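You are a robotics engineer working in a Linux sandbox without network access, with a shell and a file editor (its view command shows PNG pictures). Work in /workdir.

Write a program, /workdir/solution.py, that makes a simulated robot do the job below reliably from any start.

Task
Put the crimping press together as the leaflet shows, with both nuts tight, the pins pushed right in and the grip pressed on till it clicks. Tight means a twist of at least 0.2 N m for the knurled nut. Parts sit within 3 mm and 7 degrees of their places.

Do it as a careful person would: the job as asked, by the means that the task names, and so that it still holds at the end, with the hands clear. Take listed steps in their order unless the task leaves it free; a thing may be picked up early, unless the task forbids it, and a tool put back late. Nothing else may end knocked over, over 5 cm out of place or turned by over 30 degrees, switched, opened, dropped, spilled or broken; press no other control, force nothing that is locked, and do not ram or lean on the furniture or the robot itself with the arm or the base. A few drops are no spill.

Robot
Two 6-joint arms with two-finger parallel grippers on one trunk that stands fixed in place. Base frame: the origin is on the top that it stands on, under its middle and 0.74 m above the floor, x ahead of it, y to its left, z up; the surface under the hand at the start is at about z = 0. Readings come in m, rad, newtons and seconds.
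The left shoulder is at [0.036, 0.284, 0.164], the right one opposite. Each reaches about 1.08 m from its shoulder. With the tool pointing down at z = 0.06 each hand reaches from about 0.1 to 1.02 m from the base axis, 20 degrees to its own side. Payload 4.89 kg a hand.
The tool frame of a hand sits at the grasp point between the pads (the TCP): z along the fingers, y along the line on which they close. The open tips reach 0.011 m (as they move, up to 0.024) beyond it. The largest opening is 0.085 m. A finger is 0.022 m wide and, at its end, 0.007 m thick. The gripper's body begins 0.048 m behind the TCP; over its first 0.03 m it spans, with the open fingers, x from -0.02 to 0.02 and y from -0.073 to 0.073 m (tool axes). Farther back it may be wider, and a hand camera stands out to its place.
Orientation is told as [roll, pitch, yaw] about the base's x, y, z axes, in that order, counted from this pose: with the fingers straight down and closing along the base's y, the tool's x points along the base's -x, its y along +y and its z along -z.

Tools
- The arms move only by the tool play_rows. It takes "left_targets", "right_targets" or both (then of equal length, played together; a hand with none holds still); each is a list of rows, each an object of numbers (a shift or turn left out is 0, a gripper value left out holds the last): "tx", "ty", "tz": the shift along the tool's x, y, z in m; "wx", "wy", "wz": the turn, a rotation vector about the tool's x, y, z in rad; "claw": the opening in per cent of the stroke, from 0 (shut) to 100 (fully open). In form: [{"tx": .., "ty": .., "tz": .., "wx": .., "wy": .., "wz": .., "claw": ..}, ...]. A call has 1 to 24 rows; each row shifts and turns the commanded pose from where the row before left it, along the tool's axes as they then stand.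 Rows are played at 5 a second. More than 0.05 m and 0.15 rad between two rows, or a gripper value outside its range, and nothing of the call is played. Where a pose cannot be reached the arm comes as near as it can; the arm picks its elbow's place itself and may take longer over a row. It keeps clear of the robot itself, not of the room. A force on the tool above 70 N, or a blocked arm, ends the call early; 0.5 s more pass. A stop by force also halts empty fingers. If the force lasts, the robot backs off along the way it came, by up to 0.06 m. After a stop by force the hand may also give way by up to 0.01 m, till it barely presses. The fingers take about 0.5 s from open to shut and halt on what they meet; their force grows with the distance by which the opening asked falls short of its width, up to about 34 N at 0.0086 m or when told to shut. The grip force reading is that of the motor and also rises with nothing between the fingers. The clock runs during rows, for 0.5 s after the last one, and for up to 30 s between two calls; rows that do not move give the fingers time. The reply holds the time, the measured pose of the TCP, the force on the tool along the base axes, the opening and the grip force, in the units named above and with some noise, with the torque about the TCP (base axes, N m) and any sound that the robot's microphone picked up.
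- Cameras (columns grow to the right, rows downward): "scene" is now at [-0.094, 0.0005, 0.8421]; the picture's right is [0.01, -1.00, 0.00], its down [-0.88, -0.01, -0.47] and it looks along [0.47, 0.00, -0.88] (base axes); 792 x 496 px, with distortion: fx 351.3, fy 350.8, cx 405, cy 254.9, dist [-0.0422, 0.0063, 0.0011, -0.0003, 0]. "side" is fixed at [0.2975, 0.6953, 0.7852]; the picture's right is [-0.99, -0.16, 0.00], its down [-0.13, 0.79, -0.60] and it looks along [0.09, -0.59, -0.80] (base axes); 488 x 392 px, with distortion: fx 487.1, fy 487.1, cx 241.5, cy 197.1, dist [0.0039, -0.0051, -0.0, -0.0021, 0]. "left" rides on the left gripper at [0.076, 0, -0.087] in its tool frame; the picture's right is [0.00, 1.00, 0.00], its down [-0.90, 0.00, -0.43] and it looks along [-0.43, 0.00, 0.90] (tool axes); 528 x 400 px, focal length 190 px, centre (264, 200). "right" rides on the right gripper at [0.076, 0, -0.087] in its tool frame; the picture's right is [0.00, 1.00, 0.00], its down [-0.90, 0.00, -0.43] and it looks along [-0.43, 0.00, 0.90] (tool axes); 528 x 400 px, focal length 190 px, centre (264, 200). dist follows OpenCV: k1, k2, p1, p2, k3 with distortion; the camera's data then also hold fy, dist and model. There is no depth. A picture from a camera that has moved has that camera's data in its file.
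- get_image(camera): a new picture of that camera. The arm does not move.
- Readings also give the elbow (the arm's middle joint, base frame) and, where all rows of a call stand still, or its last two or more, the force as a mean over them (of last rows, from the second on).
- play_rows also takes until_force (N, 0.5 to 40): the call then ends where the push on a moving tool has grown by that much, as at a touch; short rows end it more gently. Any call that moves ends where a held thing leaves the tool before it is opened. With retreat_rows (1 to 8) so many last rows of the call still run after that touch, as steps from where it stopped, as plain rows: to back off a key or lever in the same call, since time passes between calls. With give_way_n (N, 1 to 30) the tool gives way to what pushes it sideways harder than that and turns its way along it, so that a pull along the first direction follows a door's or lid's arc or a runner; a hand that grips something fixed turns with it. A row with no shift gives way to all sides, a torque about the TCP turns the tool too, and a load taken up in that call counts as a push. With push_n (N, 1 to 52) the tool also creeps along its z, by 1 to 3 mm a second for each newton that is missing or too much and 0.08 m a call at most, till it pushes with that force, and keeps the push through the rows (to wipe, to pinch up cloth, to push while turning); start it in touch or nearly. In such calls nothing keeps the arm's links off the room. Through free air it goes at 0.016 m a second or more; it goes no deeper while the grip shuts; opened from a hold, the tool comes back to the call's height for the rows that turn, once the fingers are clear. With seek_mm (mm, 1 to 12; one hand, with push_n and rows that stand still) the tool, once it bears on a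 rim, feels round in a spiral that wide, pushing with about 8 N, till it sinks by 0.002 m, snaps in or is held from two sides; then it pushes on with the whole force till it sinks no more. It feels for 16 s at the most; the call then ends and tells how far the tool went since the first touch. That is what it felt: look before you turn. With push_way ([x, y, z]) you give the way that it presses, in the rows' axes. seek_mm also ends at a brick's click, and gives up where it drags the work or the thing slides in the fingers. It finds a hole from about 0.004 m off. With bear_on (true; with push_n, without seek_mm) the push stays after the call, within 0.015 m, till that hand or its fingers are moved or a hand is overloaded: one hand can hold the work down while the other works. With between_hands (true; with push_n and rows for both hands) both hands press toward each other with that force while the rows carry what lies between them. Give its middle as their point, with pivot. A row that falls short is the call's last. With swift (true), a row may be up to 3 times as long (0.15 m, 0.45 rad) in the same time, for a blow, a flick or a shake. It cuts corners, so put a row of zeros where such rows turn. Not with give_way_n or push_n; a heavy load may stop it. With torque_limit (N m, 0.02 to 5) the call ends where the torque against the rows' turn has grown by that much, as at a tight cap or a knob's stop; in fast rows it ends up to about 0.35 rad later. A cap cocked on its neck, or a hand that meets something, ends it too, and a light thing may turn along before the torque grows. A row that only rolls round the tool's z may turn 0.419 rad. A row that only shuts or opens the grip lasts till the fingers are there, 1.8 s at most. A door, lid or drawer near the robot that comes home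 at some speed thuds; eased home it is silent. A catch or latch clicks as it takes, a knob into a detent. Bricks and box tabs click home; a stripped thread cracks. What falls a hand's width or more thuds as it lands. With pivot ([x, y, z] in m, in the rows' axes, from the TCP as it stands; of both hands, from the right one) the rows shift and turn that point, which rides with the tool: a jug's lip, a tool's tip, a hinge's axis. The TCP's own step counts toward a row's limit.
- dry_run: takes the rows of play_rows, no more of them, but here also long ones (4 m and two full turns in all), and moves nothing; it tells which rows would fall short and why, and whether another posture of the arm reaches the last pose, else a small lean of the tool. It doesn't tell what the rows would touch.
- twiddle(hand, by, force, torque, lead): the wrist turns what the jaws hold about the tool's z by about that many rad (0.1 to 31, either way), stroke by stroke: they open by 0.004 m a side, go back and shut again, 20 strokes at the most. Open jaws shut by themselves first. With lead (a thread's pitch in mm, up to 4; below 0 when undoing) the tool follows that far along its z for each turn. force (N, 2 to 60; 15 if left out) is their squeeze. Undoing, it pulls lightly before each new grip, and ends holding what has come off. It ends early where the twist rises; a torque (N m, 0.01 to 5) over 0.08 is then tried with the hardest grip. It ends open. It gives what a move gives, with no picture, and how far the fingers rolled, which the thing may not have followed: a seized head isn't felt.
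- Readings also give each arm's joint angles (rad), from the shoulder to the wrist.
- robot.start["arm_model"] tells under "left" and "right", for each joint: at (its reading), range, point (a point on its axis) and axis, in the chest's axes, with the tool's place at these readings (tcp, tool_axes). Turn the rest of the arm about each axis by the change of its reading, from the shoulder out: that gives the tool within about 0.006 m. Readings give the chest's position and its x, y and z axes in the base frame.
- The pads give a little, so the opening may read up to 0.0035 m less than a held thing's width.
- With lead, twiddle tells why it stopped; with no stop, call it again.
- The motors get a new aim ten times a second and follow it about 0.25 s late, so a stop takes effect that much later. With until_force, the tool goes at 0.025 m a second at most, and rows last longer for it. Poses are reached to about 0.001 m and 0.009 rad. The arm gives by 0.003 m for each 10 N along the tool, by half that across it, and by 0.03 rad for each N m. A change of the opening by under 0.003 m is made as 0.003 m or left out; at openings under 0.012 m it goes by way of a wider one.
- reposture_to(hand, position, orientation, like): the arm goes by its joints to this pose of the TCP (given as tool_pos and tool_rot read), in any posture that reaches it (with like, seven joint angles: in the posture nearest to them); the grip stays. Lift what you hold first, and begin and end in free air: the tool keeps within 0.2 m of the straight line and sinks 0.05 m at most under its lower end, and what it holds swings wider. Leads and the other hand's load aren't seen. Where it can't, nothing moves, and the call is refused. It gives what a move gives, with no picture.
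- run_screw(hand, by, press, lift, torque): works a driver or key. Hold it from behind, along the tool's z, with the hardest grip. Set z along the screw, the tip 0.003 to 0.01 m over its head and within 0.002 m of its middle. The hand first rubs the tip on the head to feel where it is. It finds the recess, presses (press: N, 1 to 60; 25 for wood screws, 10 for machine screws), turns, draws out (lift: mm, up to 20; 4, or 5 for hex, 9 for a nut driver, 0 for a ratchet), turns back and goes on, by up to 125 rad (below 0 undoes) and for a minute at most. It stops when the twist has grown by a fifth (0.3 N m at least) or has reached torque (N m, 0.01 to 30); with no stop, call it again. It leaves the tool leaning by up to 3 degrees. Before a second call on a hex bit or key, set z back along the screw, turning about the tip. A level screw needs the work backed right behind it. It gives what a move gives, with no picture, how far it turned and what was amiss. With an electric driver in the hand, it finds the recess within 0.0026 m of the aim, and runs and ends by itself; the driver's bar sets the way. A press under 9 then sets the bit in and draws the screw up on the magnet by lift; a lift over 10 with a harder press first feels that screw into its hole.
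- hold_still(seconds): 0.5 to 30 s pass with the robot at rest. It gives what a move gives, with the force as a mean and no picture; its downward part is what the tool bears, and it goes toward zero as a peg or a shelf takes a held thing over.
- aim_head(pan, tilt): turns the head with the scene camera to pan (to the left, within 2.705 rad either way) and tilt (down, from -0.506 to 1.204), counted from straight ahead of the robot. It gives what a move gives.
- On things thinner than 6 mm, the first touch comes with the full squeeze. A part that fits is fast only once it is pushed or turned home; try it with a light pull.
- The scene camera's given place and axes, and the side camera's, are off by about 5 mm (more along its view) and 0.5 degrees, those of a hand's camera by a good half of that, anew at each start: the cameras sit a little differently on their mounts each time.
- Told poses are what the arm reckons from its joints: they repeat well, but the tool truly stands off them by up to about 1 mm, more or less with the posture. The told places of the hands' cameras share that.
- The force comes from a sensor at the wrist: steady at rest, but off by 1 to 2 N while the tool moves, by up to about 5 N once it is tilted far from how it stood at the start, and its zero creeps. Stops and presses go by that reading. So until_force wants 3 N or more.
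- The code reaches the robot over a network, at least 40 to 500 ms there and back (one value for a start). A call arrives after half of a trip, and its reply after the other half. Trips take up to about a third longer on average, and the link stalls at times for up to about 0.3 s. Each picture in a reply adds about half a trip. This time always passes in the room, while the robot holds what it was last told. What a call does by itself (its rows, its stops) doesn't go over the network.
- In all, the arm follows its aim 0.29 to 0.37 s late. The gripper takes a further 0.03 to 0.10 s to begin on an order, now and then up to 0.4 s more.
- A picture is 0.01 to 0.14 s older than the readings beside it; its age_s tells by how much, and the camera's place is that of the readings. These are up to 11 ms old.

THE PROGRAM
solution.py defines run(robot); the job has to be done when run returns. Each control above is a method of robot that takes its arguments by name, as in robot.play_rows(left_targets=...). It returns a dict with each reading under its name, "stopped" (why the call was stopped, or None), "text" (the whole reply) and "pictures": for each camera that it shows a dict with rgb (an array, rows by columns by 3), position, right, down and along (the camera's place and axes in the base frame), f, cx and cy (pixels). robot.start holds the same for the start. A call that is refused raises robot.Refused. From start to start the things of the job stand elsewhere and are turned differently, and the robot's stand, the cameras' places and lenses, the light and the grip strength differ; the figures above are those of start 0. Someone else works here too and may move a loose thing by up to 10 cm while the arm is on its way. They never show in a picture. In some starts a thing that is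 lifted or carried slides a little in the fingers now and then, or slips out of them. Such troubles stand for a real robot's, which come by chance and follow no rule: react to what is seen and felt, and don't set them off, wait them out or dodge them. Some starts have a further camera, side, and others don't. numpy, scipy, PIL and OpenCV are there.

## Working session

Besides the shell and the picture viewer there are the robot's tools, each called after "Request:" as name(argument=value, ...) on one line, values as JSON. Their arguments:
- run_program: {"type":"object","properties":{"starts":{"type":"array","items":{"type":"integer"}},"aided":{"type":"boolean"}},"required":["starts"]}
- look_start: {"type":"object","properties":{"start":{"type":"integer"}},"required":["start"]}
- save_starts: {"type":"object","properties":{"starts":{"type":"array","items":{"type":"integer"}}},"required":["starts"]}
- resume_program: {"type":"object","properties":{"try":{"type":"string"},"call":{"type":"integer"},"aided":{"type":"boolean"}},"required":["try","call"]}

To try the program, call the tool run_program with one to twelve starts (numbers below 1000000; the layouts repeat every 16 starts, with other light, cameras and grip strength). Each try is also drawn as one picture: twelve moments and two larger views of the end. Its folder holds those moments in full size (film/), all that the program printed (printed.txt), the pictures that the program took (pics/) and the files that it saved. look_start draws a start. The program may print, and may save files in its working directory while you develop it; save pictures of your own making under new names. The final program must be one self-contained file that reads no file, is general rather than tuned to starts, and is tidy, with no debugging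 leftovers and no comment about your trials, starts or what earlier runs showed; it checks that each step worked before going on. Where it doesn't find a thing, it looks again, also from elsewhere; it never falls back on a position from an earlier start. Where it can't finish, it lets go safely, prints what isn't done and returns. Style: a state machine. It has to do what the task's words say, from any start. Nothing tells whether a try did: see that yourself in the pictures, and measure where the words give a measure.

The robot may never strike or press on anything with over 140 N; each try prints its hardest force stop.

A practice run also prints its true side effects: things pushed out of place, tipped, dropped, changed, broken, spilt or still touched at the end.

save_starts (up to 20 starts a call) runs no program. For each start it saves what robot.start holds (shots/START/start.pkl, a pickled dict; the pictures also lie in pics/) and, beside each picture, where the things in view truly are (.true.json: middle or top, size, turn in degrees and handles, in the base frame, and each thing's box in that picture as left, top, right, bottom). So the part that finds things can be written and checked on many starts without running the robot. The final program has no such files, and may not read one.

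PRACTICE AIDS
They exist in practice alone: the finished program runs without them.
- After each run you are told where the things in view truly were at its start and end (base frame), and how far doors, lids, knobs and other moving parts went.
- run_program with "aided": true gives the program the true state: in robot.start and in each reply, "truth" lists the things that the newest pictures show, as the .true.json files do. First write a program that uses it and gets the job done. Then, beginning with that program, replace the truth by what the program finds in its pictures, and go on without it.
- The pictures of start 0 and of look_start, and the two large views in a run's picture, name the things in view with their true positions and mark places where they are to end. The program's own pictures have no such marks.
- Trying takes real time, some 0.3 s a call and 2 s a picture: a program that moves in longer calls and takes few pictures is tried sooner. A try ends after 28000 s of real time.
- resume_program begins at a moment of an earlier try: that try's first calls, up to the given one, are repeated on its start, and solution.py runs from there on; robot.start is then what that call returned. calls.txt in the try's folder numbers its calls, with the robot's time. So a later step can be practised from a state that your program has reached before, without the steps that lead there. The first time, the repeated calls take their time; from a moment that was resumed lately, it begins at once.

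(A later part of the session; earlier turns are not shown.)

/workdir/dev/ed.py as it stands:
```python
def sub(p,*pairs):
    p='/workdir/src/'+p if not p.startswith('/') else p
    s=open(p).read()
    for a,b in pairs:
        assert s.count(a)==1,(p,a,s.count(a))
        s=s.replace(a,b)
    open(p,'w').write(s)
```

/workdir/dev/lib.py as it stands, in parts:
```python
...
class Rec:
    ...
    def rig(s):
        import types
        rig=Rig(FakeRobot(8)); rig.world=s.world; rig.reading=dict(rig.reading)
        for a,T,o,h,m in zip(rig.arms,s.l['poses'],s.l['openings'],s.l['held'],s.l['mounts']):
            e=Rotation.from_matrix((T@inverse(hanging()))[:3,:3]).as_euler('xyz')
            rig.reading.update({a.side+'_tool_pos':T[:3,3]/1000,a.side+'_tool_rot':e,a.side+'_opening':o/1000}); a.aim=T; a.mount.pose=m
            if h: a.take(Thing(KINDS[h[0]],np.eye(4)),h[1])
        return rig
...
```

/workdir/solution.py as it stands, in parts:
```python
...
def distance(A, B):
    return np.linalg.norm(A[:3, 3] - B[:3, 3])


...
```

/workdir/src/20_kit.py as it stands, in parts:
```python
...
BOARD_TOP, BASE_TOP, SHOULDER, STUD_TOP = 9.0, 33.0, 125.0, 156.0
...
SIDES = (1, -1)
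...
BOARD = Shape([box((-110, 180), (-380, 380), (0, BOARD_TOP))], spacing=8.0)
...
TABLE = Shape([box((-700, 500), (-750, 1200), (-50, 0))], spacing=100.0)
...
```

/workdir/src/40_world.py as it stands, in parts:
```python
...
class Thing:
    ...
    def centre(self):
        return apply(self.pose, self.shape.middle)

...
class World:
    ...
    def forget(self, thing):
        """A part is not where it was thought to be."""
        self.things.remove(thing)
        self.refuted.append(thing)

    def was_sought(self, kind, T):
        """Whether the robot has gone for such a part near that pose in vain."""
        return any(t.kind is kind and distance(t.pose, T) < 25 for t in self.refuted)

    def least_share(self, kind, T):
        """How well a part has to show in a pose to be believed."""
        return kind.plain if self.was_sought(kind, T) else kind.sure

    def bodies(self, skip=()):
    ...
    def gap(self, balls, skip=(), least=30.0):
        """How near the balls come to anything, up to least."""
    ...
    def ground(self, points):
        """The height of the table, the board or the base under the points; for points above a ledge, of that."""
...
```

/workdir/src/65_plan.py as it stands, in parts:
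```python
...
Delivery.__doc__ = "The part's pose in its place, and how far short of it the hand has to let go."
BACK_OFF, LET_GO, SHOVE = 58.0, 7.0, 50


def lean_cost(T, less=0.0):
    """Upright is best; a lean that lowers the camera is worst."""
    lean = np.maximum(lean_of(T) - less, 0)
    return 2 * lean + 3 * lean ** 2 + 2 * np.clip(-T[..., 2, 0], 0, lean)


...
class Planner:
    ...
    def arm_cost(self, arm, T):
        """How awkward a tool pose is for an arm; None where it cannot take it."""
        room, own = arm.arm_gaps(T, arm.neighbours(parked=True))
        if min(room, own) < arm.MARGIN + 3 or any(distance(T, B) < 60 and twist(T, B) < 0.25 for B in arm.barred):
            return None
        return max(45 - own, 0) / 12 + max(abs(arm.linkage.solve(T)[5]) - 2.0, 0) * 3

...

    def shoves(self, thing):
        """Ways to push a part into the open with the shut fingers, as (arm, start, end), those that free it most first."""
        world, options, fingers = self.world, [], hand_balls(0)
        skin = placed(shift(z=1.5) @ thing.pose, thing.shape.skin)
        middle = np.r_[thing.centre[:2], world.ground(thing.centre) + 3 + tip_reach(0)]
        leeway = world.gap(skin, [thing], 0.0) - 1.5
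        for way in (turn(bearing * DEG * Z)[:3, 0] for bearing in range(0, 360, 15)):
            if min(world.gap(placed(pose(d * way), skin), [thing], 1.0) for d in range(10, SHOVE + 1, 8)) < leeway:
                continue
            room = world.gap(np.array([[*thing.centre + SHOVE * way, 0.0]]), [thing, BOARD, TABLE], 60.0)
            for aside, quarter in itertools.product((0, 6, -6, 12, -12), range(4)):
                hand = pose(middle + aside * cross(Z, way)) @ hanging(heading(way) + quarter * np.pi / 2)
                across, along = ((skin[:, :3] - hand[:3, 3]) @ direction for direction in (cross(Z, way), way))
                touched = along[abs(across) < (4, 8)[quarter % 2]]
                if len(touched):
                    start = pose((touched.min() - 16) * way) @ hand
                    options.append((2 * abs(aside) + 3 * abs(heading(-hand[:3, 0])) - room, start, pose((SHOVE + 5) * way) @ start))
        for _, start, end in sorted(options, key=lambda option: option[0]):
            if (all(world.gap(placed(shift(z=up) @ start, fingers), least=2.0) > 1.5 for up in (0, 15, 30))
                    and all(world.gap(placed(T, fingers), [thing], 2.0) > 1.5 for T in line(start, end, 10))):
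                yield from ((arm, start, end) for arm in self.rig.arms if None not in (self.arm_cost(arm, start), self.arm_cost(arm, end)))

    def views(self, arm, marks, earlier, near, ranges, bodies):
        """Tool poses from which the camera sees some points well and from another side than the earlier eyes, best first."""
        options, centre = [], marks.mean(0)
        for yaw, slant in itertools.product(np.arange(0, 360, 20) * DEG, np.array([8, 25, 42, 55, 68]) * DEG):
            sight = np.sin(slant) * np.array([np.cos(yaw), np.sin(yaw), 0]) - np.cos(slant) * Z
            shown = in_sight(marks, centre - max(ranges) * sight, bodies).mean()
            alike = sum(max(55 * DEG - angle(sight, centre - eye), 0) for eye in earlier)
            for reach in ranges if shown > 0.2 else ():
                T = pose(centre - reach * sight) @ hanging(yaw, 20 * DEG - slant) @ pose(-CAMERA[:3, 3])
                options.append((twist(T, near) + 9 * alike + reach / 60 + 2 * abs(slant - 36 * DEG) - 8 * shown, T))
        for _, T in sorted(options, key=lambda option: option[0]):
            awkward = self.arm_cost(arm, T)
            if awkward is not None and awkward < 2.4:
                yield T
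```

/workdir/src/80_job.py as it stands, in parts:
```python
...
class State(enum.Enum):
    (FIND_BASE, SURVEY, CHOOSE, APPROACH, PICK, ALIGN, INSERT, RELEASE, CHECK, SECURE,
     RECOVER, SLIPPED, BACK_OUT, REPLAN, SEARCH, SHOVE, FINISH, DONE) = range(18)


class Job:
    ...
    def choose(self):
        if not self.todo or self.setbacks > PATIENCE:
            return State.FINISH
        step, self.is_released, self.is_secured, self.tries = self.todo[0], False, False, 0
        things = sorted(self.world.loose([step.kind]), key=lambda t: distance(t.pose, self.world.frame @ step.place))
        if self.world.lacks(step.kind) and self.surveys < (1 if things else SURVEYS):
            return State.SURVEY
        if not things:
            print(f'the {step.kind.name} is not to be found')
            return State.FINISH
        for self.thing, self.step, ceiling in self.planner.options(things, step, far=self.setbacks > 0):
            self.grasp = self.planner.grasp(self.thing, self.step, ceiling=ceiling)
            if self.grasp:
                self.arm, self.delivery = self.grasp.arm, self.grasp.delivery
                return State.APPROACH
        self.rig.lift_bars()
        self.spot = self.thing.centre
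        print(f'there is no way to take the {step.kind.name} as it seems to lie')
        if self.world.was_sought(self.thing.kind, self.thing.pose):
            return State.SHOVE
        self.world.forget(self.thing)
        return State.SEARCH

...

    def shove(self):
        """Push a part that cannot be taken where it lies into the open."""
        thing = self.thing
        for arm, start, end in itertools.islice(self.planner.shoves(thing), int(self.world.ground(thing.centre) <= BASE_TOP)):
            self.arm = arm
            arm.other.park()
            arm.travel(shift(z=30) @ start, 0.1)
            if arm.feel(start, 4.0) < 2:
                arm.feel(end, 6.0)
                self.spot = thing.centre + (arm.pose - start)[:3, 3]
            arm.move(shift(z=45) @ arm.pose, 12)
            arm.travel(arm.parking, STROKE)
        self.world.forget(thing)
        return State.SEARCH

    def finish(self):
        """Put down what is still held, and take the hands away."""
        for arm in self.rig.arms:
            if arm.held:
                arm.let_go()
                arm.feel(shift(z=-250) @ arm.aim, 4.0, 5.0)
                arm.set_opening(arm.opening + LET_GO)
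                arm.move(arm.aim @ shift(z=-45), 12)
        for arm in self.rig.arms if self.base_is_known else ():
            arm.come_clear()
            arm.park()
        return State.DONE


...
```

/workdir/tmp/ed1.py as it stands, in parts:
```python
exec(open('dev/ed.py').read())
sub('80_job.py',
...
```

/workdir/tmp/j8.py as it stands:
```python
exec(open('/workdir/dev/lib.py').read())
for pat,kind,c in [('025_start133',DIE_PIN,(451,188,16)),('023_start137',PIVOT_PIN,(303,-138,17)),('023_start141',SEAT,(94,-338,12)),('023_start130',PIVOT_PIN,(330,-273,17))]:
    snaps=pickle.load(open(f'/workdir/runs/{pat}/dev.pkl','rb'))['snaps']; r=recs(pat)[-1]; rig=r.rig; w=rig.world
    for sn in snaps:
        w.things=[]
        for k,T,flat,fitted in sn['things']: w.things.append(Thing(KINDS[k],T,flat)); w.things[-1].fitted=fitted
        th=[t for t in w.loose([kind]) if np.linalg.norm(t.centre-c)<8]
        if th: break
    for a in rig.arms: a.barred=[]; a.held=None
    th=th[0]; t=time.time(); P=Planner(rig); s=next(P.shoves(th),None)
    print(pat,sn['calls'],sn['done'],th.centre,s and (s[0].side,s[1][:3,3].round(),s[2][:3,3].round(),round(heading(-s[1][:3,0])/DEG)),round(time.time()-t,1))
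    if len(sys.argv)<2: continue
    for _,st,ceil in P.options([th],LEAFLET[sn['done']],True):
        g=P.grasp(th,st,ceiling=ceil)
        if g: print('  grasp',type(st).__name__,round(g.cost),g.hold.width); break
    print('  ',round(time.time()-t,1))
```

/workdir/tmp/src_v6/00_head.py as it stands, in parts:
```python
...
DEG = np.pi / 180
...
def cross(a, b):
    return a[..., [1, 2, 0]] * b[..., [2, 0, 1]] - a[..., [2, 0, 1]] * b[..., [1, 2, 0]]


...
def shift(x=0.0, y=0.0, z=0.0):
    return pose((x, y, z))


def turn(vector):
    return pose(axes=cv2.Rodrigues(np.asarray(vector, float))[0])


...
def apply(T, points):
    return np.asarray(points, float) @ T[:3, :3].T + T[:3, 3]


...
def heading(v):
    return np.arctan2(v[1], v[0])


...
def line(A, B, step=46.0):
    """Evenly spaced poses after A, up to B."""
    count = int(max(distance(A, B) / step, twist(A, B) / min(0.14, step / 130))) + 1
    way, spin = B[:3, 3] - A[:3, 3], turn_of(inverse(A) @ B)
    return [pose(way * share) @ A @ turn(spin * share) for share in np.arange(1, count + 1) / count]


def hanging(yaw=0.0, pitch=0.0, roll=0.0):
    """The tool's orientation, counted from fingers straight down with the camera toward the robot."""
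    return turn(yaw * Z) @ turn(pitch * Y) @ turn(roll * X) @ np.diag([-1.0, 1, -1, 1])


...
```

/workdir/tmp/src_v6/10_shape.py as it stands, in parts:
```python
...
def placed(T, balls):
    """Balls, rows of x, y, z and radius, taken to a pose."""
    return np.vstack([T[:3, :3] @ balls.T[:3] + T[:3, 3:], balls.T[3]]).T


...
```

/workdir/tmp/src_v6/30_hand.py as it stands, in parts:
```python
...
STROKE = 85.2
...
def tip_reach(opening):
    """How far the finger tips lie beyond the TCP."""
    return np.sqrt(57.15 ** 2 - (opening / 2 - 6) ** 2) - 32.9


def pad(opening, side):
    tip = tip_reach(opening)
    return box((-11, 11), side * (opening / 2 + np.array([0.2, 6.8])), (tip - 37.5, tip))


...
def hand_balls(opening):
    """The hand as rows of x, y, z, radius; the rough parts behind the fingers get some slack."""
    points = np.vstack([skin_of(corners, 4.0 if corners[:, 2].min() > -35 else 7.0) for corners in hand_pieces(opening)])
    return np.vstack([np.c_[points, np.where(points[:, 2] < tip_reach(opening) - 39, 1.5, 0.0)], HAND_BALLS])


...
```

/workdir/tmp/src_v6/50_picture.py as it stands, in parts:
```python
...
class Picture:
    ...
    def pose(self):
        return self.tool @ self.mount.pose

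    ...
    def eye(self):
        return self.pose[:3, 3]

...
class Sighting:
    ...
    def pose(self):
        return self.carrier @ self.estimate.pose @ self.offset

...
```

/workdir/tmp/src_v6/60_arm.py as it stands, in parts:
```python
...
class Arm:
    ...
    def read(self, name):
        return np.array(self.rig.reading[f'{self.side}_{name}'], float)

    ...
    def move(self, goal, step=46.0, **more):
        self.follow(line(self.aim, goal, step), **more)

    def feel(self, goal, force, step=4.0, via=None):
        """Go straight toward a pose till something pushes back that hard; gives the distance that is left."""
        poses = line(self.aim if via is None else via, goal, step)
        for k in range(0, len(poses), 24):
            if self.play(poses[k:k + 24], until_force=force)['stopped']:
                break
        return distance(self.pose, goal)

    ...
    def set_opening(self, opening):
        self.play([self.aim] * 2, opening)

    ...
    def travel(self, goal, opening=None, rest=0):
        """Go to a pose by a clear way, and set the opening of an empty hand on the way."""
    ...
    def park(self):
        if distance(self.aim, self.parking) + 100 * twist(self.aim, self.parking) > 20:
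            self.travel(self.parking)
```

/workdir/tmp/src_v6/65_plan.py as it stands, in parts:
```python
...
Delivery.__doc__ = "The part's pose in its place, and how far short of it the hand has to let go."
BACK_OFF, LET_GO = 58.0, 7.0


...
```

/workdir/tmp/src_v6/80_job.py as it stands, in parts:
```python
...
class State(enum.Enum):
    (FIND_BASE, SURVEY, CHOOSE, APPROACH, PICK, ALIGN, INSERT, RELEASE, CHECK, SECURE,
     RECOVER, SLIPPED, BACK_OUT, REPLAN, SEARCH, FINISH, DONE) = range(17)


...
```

View /workdir/tmp/a.png

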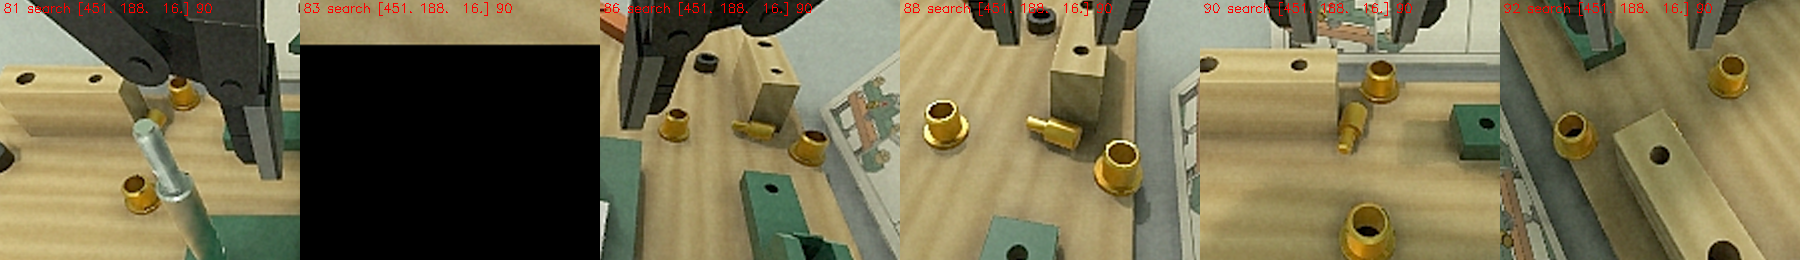

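```bash
cd /workdir && python3 - <<'E'
s=open('src/65_plan.py').read()
a=s.index('    def shoves('); b=s.index('    def views(')
s=s[:a]+'''    def shoves(self, thing):
        """Ways to push a part into the open with the shut fingers, as (arm, start, end), those that free it most first."""
        world, options, fingers = self.world, [], hand_balls(0)
        skin = placed(shift(z=1.5) @ thing.pose, thing.shape.skin)
        middle = np.r_[thing.centre[:2], world.ground(thing.centre) + 2.5]
        leeway = world.gap(skin, [thing], 0.0) - 1.5
        leans = [np.eye(4)] + [turn(28 * DEG * turn(a * np.pi / 4 * Z)[:3, 0]) for a in range(8)]
        for way in (turn(bearing * DEG * Z)[:3, 0] for bearing in range(0, 360, 15)):
            if min(world.gap(placed(pose(d * way), skin), [thing], 1.0) for d in range(10, SHOVE + 1, 8)) < leeway:
                continue
            room = world.gap(np.array([[*thing.centre + SHOVE * way, 0.0]]), [thing, BOARD, TABLE], 60.0)
            across, along = ((skin[:, :3] - middle) @ direction for direction in (cross(Z, way), way))
            for aside, quarter, lean in itertools.product((0, 6, -6, 12, -12), range(4), leans):
                touched = along[abs(across - aside) < (4, 8)[quarter % 2]]
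                if len(touched):
                    hand = lean @ hanging(heading(way) + quarter * np.pi / 2) @ shift(z=-tip_reach(0))
                    sunk = min(apply(hand, pad(0, s))[:, 2].min() for s in SIDES)
                    start = pose(middle + aside * cross(Z, way) + (touched.min() - 16) * way - sunk * Z) @ hand
                    cost = 2 * abs(aside) + 3 * abs(heading(-hand[:3, 0])) + 9 * lean_cost(hand) - room
                    options.append((cost, start, pose((SHOVE + 5) * way) @ start))
        for _, start, end in sorted(options, key=lambda option: option[0]):
            if (all(world.gap(placed(start @ shift(z=-back), fingers), least=2.0) > 1.5 for back in (0, 15, 30, 45))
                    and all(world.gap(placed(T, fingers), [thing], 2.0) > 1.5 for T in line(start, end, 10) + [end @ shift(z=-45)])):
                yield from ((arm, start, end) for arm in self.rig.arms if None not in (self.arm_cost(arm, start), self.arm_cost(arm, end)))

'''+s[b:]
open('src/65_plan.py','w').write(s)
E
sed -i 's/round(heading(-s\[1\]\[:3,0\])\/DEG))/round(heading(-s[1][:3,0])\/DEG),s[1][:3,2])/' tmp/j8.py; OMP_NUM_THREADS=1 python3 tmp/j8.py
```

```text
025_start133 86 1 [453.27 187.84  15.99] ('left', array([423., 213.,  37.]), array([437., 160.,  37.]), 103, array([ 0.47, -0.  , -0.88])) 1.3
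023_start137 685 15 [ 304.26 -131.87   16.37] ('left', array([ 346., -143.,   36.]), array([ 291., -143.,   36.]), 0, array([ 0.  ,  0.47, -0.88])) 2.1
023_start141 145 3 [  94.53 -339.24   12.27] None 24.0
023_start130 528 15 [ 329.81 -272.84   16.53] ('left', array([ 351., -273.,   35.]), array([ 296., -273.,   35.]), 0, array([ 0.,  0., -1.])) 0.7
```

```bash
cd /workdir && python3 - <<'E'
s=open('src/80_job.py').read()
a=s.index('    def shove('); b=s.index('    def finish(')
s=s[:a]+'''    def shove(self):
        """Push a part that cannot be taken where it lies into the open, unless it would fall."""
        thing = self.thing
        shove = self.world.ground(thing.centre) <= BASE_TOP and next(self.planner.shoves(thing), None)
        if shove:
            self.arm, start, end = shove
            arm = self.arm
            arm.other.park()
            arm.park()
            arm.set_opening(0)
            arm.travel(start @ shift(z=-45))
            if arm.feel(start, 4.0) < 2:
                arm.feel(end, 6.0)
                self.spot = thing.centre + (arm.pose - start)[:3, 3]
            arm.move(arm.aim @ shift(z=-45), 12)
            self.world.things.remove(thing)
            arm.park()
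            arm.set_opening(STROKE)
        else:
            self.world.forget(thing)
        return State.SEARCH

'''+s[b:]
open('src/80_job.py','w').write(s)
E
python3 dev/mk.py 025_start133 1 1 stop=2
```

```text
/workdir/runs/025_start133 call 86
2349 lines
```

Request:
resume_program(try="025_start133", call=86, aided=true)

```text
start 133: the program ran to its end; ended at 510 s after 99 calls; force stops 0; side effects: none; picture: runs/026_start133/film.png
truly, at the start (base frame, m): anvil die middle [0.275, 0.205, 0.02], turned -179.0 degrees; die pin middle [0.463, 0.215, 0.057], turned -90.0 degrees; spring seat middle [0.211, 0.008, 0.015], turned 168.0 degrees; return spring middle [0.235, 0.055, 0.029], turned 1.0 degrees; guide bush middle [0.491, 0.168, 0.019], turned 37.0 degrees; spring seat middle [0.423, 0.3, 0.015], turned 160.0 degrees; return spring middle [0.228, 0.135, 0.029], turned 123.0 degrees; guide bush middle [0.389, 0.18, 0.019], turned 42.0 degrees; ram plate middle [0.3, 0.403, 0.017], turned -49.0 degrees; crimping punch middle [0.199, 0.251, 0.025], turned 69.0 degrees; thrust cap middle [0.27, -0.272, 0.025], turned 25.0 degrees; press head middle [0.45, 0.035, 0.029], turned -90.0 degrees; cam lever middle [0.435, -0.197, 0.047], turned -90.0 degrees; pivot pin middle [0.35, -0.14, 0.025], turned -90.0 degrees; knurled nut middle [0.309, -0.097, 0.017], turned 107.0 degrees; knurled nut middle [0.245, -0.17, 0.017], turned 145.0 degrees
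truly, at the end (base frame, m): anvil die middle [0.32, 0.035, 0.044], turned -90.0 degrees; die pin middle [0.466, 0.175, 0.016], turned -7.0 degrees; spring seat middle [0.211, 0.008, 0.015], turned 168.0 degrees; return spring middle [0.235, 0.055, 0.029], turned 1.0 degrees; guide bush middle [0.491, 0.168, 0.019], turned 37.0 degrees; spring seat middle [0.423, 0.3, 0.015], turned 160.0 degrees; return spring middle [0.228, 0.135, 0.029], turned 123.0 degrees; guide bush middle [0.389, 0.18, 0.019], turned 42.0 degrees; ram plate middle [0.3, 0.403, 0.017], turned -49.0 degrees; crimping punch middle [0.199, 0.251, 0.025], turned 69.0 degrees; thrust cap middle [0.27, -0.272, 0.025], turned 25.0 degrees; press head middle [0.45, 0.035, 0.029], turned -90.0 degrees; cam lever middle [0.435, -0.197, 0.047], turned -90.0 degrees; pivot pin middle [0.35, -0.14, 0.025], turned -90.0 degrees; knurled nut middle [0.309, -0.097, 0.017], turned 106.0 degrees; knurled nut middle [0.245, -0.17, 0.017], turned 145.0 degrees
[86] there is no way to take the die pin as it seems to lie
[92] there is no way to take the die pin as it seems to lie
[106] there is no way to take the die pin as it seems to lie
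[112] there is no way to take the die pin as it seems to lie
[118] there is no way to take the die pin as it seems to lie
[124] there is no way to take the die pin as it seems to lie
[130] there is no way to take the die pin as it seems to lie
[136] there is no way to take the die pin as it seems to lie
[142] there is no way to take the die pin as it seems to lie
[148] there is no way to take the die pin as it seems to lie
[154] there is no way to take the die pin as it seems to lie
[160] there is no way to take the die pin as it seems to lie
[166] there is no way to take the die pin as it seems to lie
[172] there is no way to take the die pin as it seems to lie
[178] there is no way to take the die pin as it seems to lie
[185] not done: die pin, spring seat, spring seat, return spring, return spring, guide bush, guide bush, ram plate, crimping punch, thrust cap, press head, knurled nut, knurled nut, cam lever, pivot pin, grip
[185] clock 509.9 real 450 cpu 142
```

```bash
cd /workdir && cp -r src tmp/src_shove && python3 - <<'E'
exec(open('dev/ed.py').read())
s=open('src/65_plan.py').read(); a=s.index('    def shoves('); b=s.index('    def views('); open('src/65_plan.py','w').write(s[:a]+s[b:])
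s=open('src/80_job.py').read(); a=s.index('    def shove('); b=s.index('    def finish('); open('src/80_job.py','w').write(s[:a]+s[b:])
sub('65_plan.py',("BACK_OFF, LET_GO, SHOVE = 58.0, 7.0, 50\n","BACK_OFF, LET_GO = 58.0, 7.0\n"))
sub('80_job.py',("     RECOVER, SLIPPED, BACK_OUT, REPLAN, SEARCH, SHOVE, FINISH, DONE) = range(18)","     RECOVER, SLIPPED, BACK_OUT, REPLAN, SEARCH, FINISH, DONE) = range(17)"),
('''        if self.world.was_sought(self.thing.kind, self.thing.pose):
            return State.SHOVE
''',''))
sub('40_world.py',('''    def was_sought(self, kind, T):
        """Whether the robot has gone for such a part near that pose in vain."""
        return any(t.kind is kind and distance(t.pose, T) < 25 for t in self.refuted)

    def least_share(self, kind, T):
        """How well a part has to show in a pose to be believed."""
        return kind.plain if self.was_sought(kind, T) else kind.sure
''','''    def least_share(self, kind, T):
        """How well a part has to show in a pose to be believed; better where it has been sought in vain."""
        return kind.plain if any(t.kind is kind and distance(t.pose, T) < 25 for t in self.refuted) else kind.sure
'''))
E
diff -r tmp/src_v6 src | grep '^[<>]' | cut -c1-170; python3 dev/final.py; cp solution.py tmp/final_v2.py
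```

```text
>         bulk = pose(max(shape.bounds, key=lambda ends: np.prod(ends[1] - ends[0])).mean(0))
>         self.reversals = [bulk @ turn(np.pi * X) @ inverse(bulk)] * (round_ and not flips)
<              + [Site(0 * Z, X, 14, (5,), 4), Site(-40 * Y, Z, 9, (3,), 4)]
<              + [Site(-60 * Y, unit(X + s * Z), 9, (3,), 4) for s in SIDES], [X, -X], False,
>              + [Site(0 * Z, X, 14, (5,), 4)] + [Site(-y * Y, Z, 9, (3.5,), 4) for y in (52, 62, 75)]
>              + [Site(-60 * Y, unit(X + s * Z), 9, (3,), 4) for s in SIDES], [X, -X, -Z, Z], False,
<                  [band(45, 9, (5, 3, 7)), band(48, 9, (5, 3), 0.5)], [X, Z],
>                  [band(45, 9, (5, 3, 7)), band(48, 9, (5, 3), 0.5), band(22, 4, (4,), 5)], [X, Z],
> BACK_TO_HOLDER = Step(DIE_PIN, DIE_PIN.homes[0], 14, drop=6)
>     def ledges(self):
>         """The bodies on whose first piece a fallen part may come to lie."""
>         return [(HOLDERS, self.frame)] + [(t.shape, t.pose) for t in self.things if t.fitted and t.kind in (RAM, HEAD)]
> 
<         """The height of the table, the board or the base under the points."""
<         local = apply(inverse(self.frame), points)[..., :2]
<         on = [((local > low[:2]) & (local < high[:2])).all(-1) for low, high in (BASE.bounds[0], BOARD.bounds[0])]
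<         return np.select(on, (BASE_TOP, BOARD_TOP), 0.0)
>         """The height of the table, the board or the base under the points; for points above a ledge, of that."""
>         heights = np.zeros(np.shape(points)[:-1])
>         for k, (shape, T) in enumerate([(BOARD, self.frame), (BASE, self.frame)] + self.ledges()):
>             low, high = shape.bounds[0] + (T[2, 3] - self.frame[2, 3]) * Z
>             local = apply(inverse(self.frame), points)
>             over = ((local > low) & (local < high))[..., :2].all(-1) & ((k < 2) | (local[..., 2] > high[2] - 3))
>             heights = np.maximum(heights, over * high[2])
>         return heights
>     def settled(self, shape, T):
>         """The pose let down on to the ground, and tipped till its middle lies lowest."""
>         middle = pose(apply(T, shape.middle))
>         for step in (12, 8, 6, 4, 3, 2, 1):
>             tipped = [middle @ turn(by * DEG) @ inverse(middle) @ T for by in lattice(step / 2, step, step, 0)]
>             T = min((self.dropped(shape, each) for each in tipped), key=lambda each: apply(each, shape.middle)[2])
>             middle = pose(apply(T, shape.middle))
>         return T
> 
<         """How far a part floats over the fixtures (above 0) or is sunk in them; 0 in its holder."""
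>         """How far a part floats over the fixtures and the press (above 0) or is sunk in them; 0 in its holder."""
<         return self.gap(placed(T, kind.shape.skin), self.things)
>         return self.gap(placed(T, kind.shape.skin), self.loose())
< CELL = 3.0
> CELL, ALOFT = 3.0, 300.0
<     def spots(self, kind, count):
<         """Where the pictures agree on something of that kind's colour and size that is not yet accounted for."""
>     def spots(self, kind, count, level):
>         """Where the pictures agree on something new of that kind's colour and size: on the ground, or on ledges below a level."""
<         ground = self.world.ground(PLAN)
>         ground = self.world.ground(PLAN + level * Z)
>         backdrop = [TABLE, BOARD, BASE] + [HOLDERS, *(t for t in self.world.things if t.kind in (RAM, HEAD))] * (level > 0)
<             known = p.cover(p.bodies + self.world.bodies([TABLE, BOARD, BASE]) + [(POSTS, self.world.frame)])
>             known = p.cover(p.bodies + self.world.bodies(backdrop) + [(POSTS, self.world.frame)])
<         plans = votes / (weights + 0.12) * self.world.is_open(PLAN)
>         plans = votes / (weights + 0.12) * (ground > self.world.ground(PLAN) if level else self.world.is_open(PLAN))
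<             return [T for share, T in bar_peaks(plans[0], length, 30 if kind.colour != 'steel' else 14,
<                                                 np.arange(0, 180, 3) * DEG, 2) if share > 0.1]
<         return [T for share, T in bar_peaks(np.mean(plans, 0) + np.max(plans, 0), 22, 22, [0], count) if share > 0.2]
>             peaks = bar_peaks(plans[0], length, 30 if kind.colour != 'steel' else 14, np.arange(0, 180, 3) * DEG, 2)
>         else:
>             peaks = bar_peaks((np.mean(plans, 0) + np.max(plans, 0)) / 2, 22, 22, [0], count)
>         return [shift(z=level) @ T for share, T in peaks if share > 0.1]
<             for yaw, lean in itertools.product(yaws, [lean for lean in leans if usual == (k + lean == 0)]):
>             for yaw, lean in itertools.product(yaws, leans):
>                 if not usual and shape.radius > 60 and np.ptp(self.world.ground(apply(T, shape.corners))) > 15:
>                     found.append((self.world.settled(shape, T), FREE))
>                 if usual != (k + lean == 0):
>                     continue
<         centre = spot[:3, 3] * (1, 1, 0)
<         views = self.views_of(centre + (self.world.ground(centre) + 14) * Z, skip)
>         views = self.views_of(np.r_[spot[:2, 3], self.world.ground(spot[:3, 3]) + 14], skip)
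<         for group in SEARCH_ORDER:
>         for level, group in itertools.product((0, ALOFT), SEARCH_ORDER):
<             for spot in self.spots(wanted[0], sum(map(world.lacks, wanted)) + (6 if PUNCH in wanted else 2)):
>             for spot in self.spots(wanted[0], sum(map(world.lacks, wanted)) + (6 if PUNCH in wanted else 2), level):
<             self.assign(wanted, [place for place in places if place])
>             self.assign(wanted, [place for place in places if place and (not level or strongest(place).share > 0.3)])
<     def rests(self, thing, step):
<         """Ways to set a part down on a free spot of the board, those that turn it most as the step needs it first."""
>     def rests(self, thing, step, far=False):
>         """Ways to set a part down on either half of the board, those that turn it most as the step needs it first."""
<         spots = sorted((shift(x, y, BOARD_TOP) for x in range(-70, 101, 20) for y in range(-330, 331, 20)), key=merit)
<         other_spot = next(spot for spot in spots[::-1] if distance(spot, spots[-1]) > 120)
<         rests = [Rest(kind, spot, down) for down, _ in kind.downs for spot in (spots[-1], other_spot)]
<         return sorted((rest for rest in rests if rest.is_steady), key=lambda rest: step.tilt_of(rest.place))
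>         spots = [max((shift(x, s * y, BOARD_TOP) for x in range(-70, 101, 20) for y in range(10, 331, 20)), key=merit) for s in SIDES]
>         spots.sort(key=lambda spot: distance(world.frame @ spot, thing.pose), reverse=far)
>         rests = [Rest(kind, spot, down) for down, _ in kind.downs for spot in spots]
>         steady = [BACK_TO_HOLDER] * (kind is DIE_PIN) + [rest for rest in rests if rest.is_steady]
>         return sorted(steady, key=lambda rest: step.tilt_of(rest.place))
<     def options(self, things, step):
<         """Things and steps with a ceiling for their cost: straight to the place if that is easy, else by way of a rest."""
>     def options(self, things, step, far=False):
>         """Things and steps with a ceiling for their cost: straight to the place if that is easy, else by way of a rest.
> 
>         With far, a rest that does not turn the part is sought on the board's other half, where the other arm can take over.
>         """
<             rests = self.rests(thing, step)
<             better = [rest for rest in rests if step.tilt_of(rest.place) < step.tilt_of(thing.pose) - 40 * DEG]
<             yield from ((thing, way, 40.0) for way in better + [step] + rests[len(better):])
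>             better = [rest for rest in self.rests(thing, step) if step.tilt_of(rest.place) < step.tilt_of(thing.pose) - 40 * DEG]
>             others = self.rests(thing, step, far)[len(better):]
>             yield from ((thing, way, 40.0) for way in better + [step] + others)
<         """The best guess of a loose thing's pose, near the one that it had."""
>         """The best guess of a loose thing's pose: near the one that it had, or that one end for end."""
<         return max(guesses, key=lambda g: g.evidence * (1 - min(np.linalg.norm(g.centre - thing.centre) / 25, 0.2)))
>         best = max(guesses, key=lambda g: g.evidence * (1 - min(np.linalg.norm(g.centre - thing.centre) / 25, 0.2)))
>         reversals = thing.kind.reversals if len(pictures) > 1 else []
>         return strongest([best] + [finder.identify(thing.kind, [(best.pose @ R, FREE)], views, 4, 1) for R in reversals])
<         for self.thing, self.step, ceiling in self.planner.options(things, step):
>         for self.thing, self.step, ceiling in self.planner.options(things, step, far=self.setbacks > 0):
<         self.fitting, self.is_released = None, not isinstance(self.step, Rest)
>         self.fitting, self.is_released = None, self.step is self.todo[0]
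used once: ['align', 'approach', 'choose', 'finish', 'recover', 'release', 'replan', 'secure']
unused in places {'tool'}
2201 lines; longest 138
```

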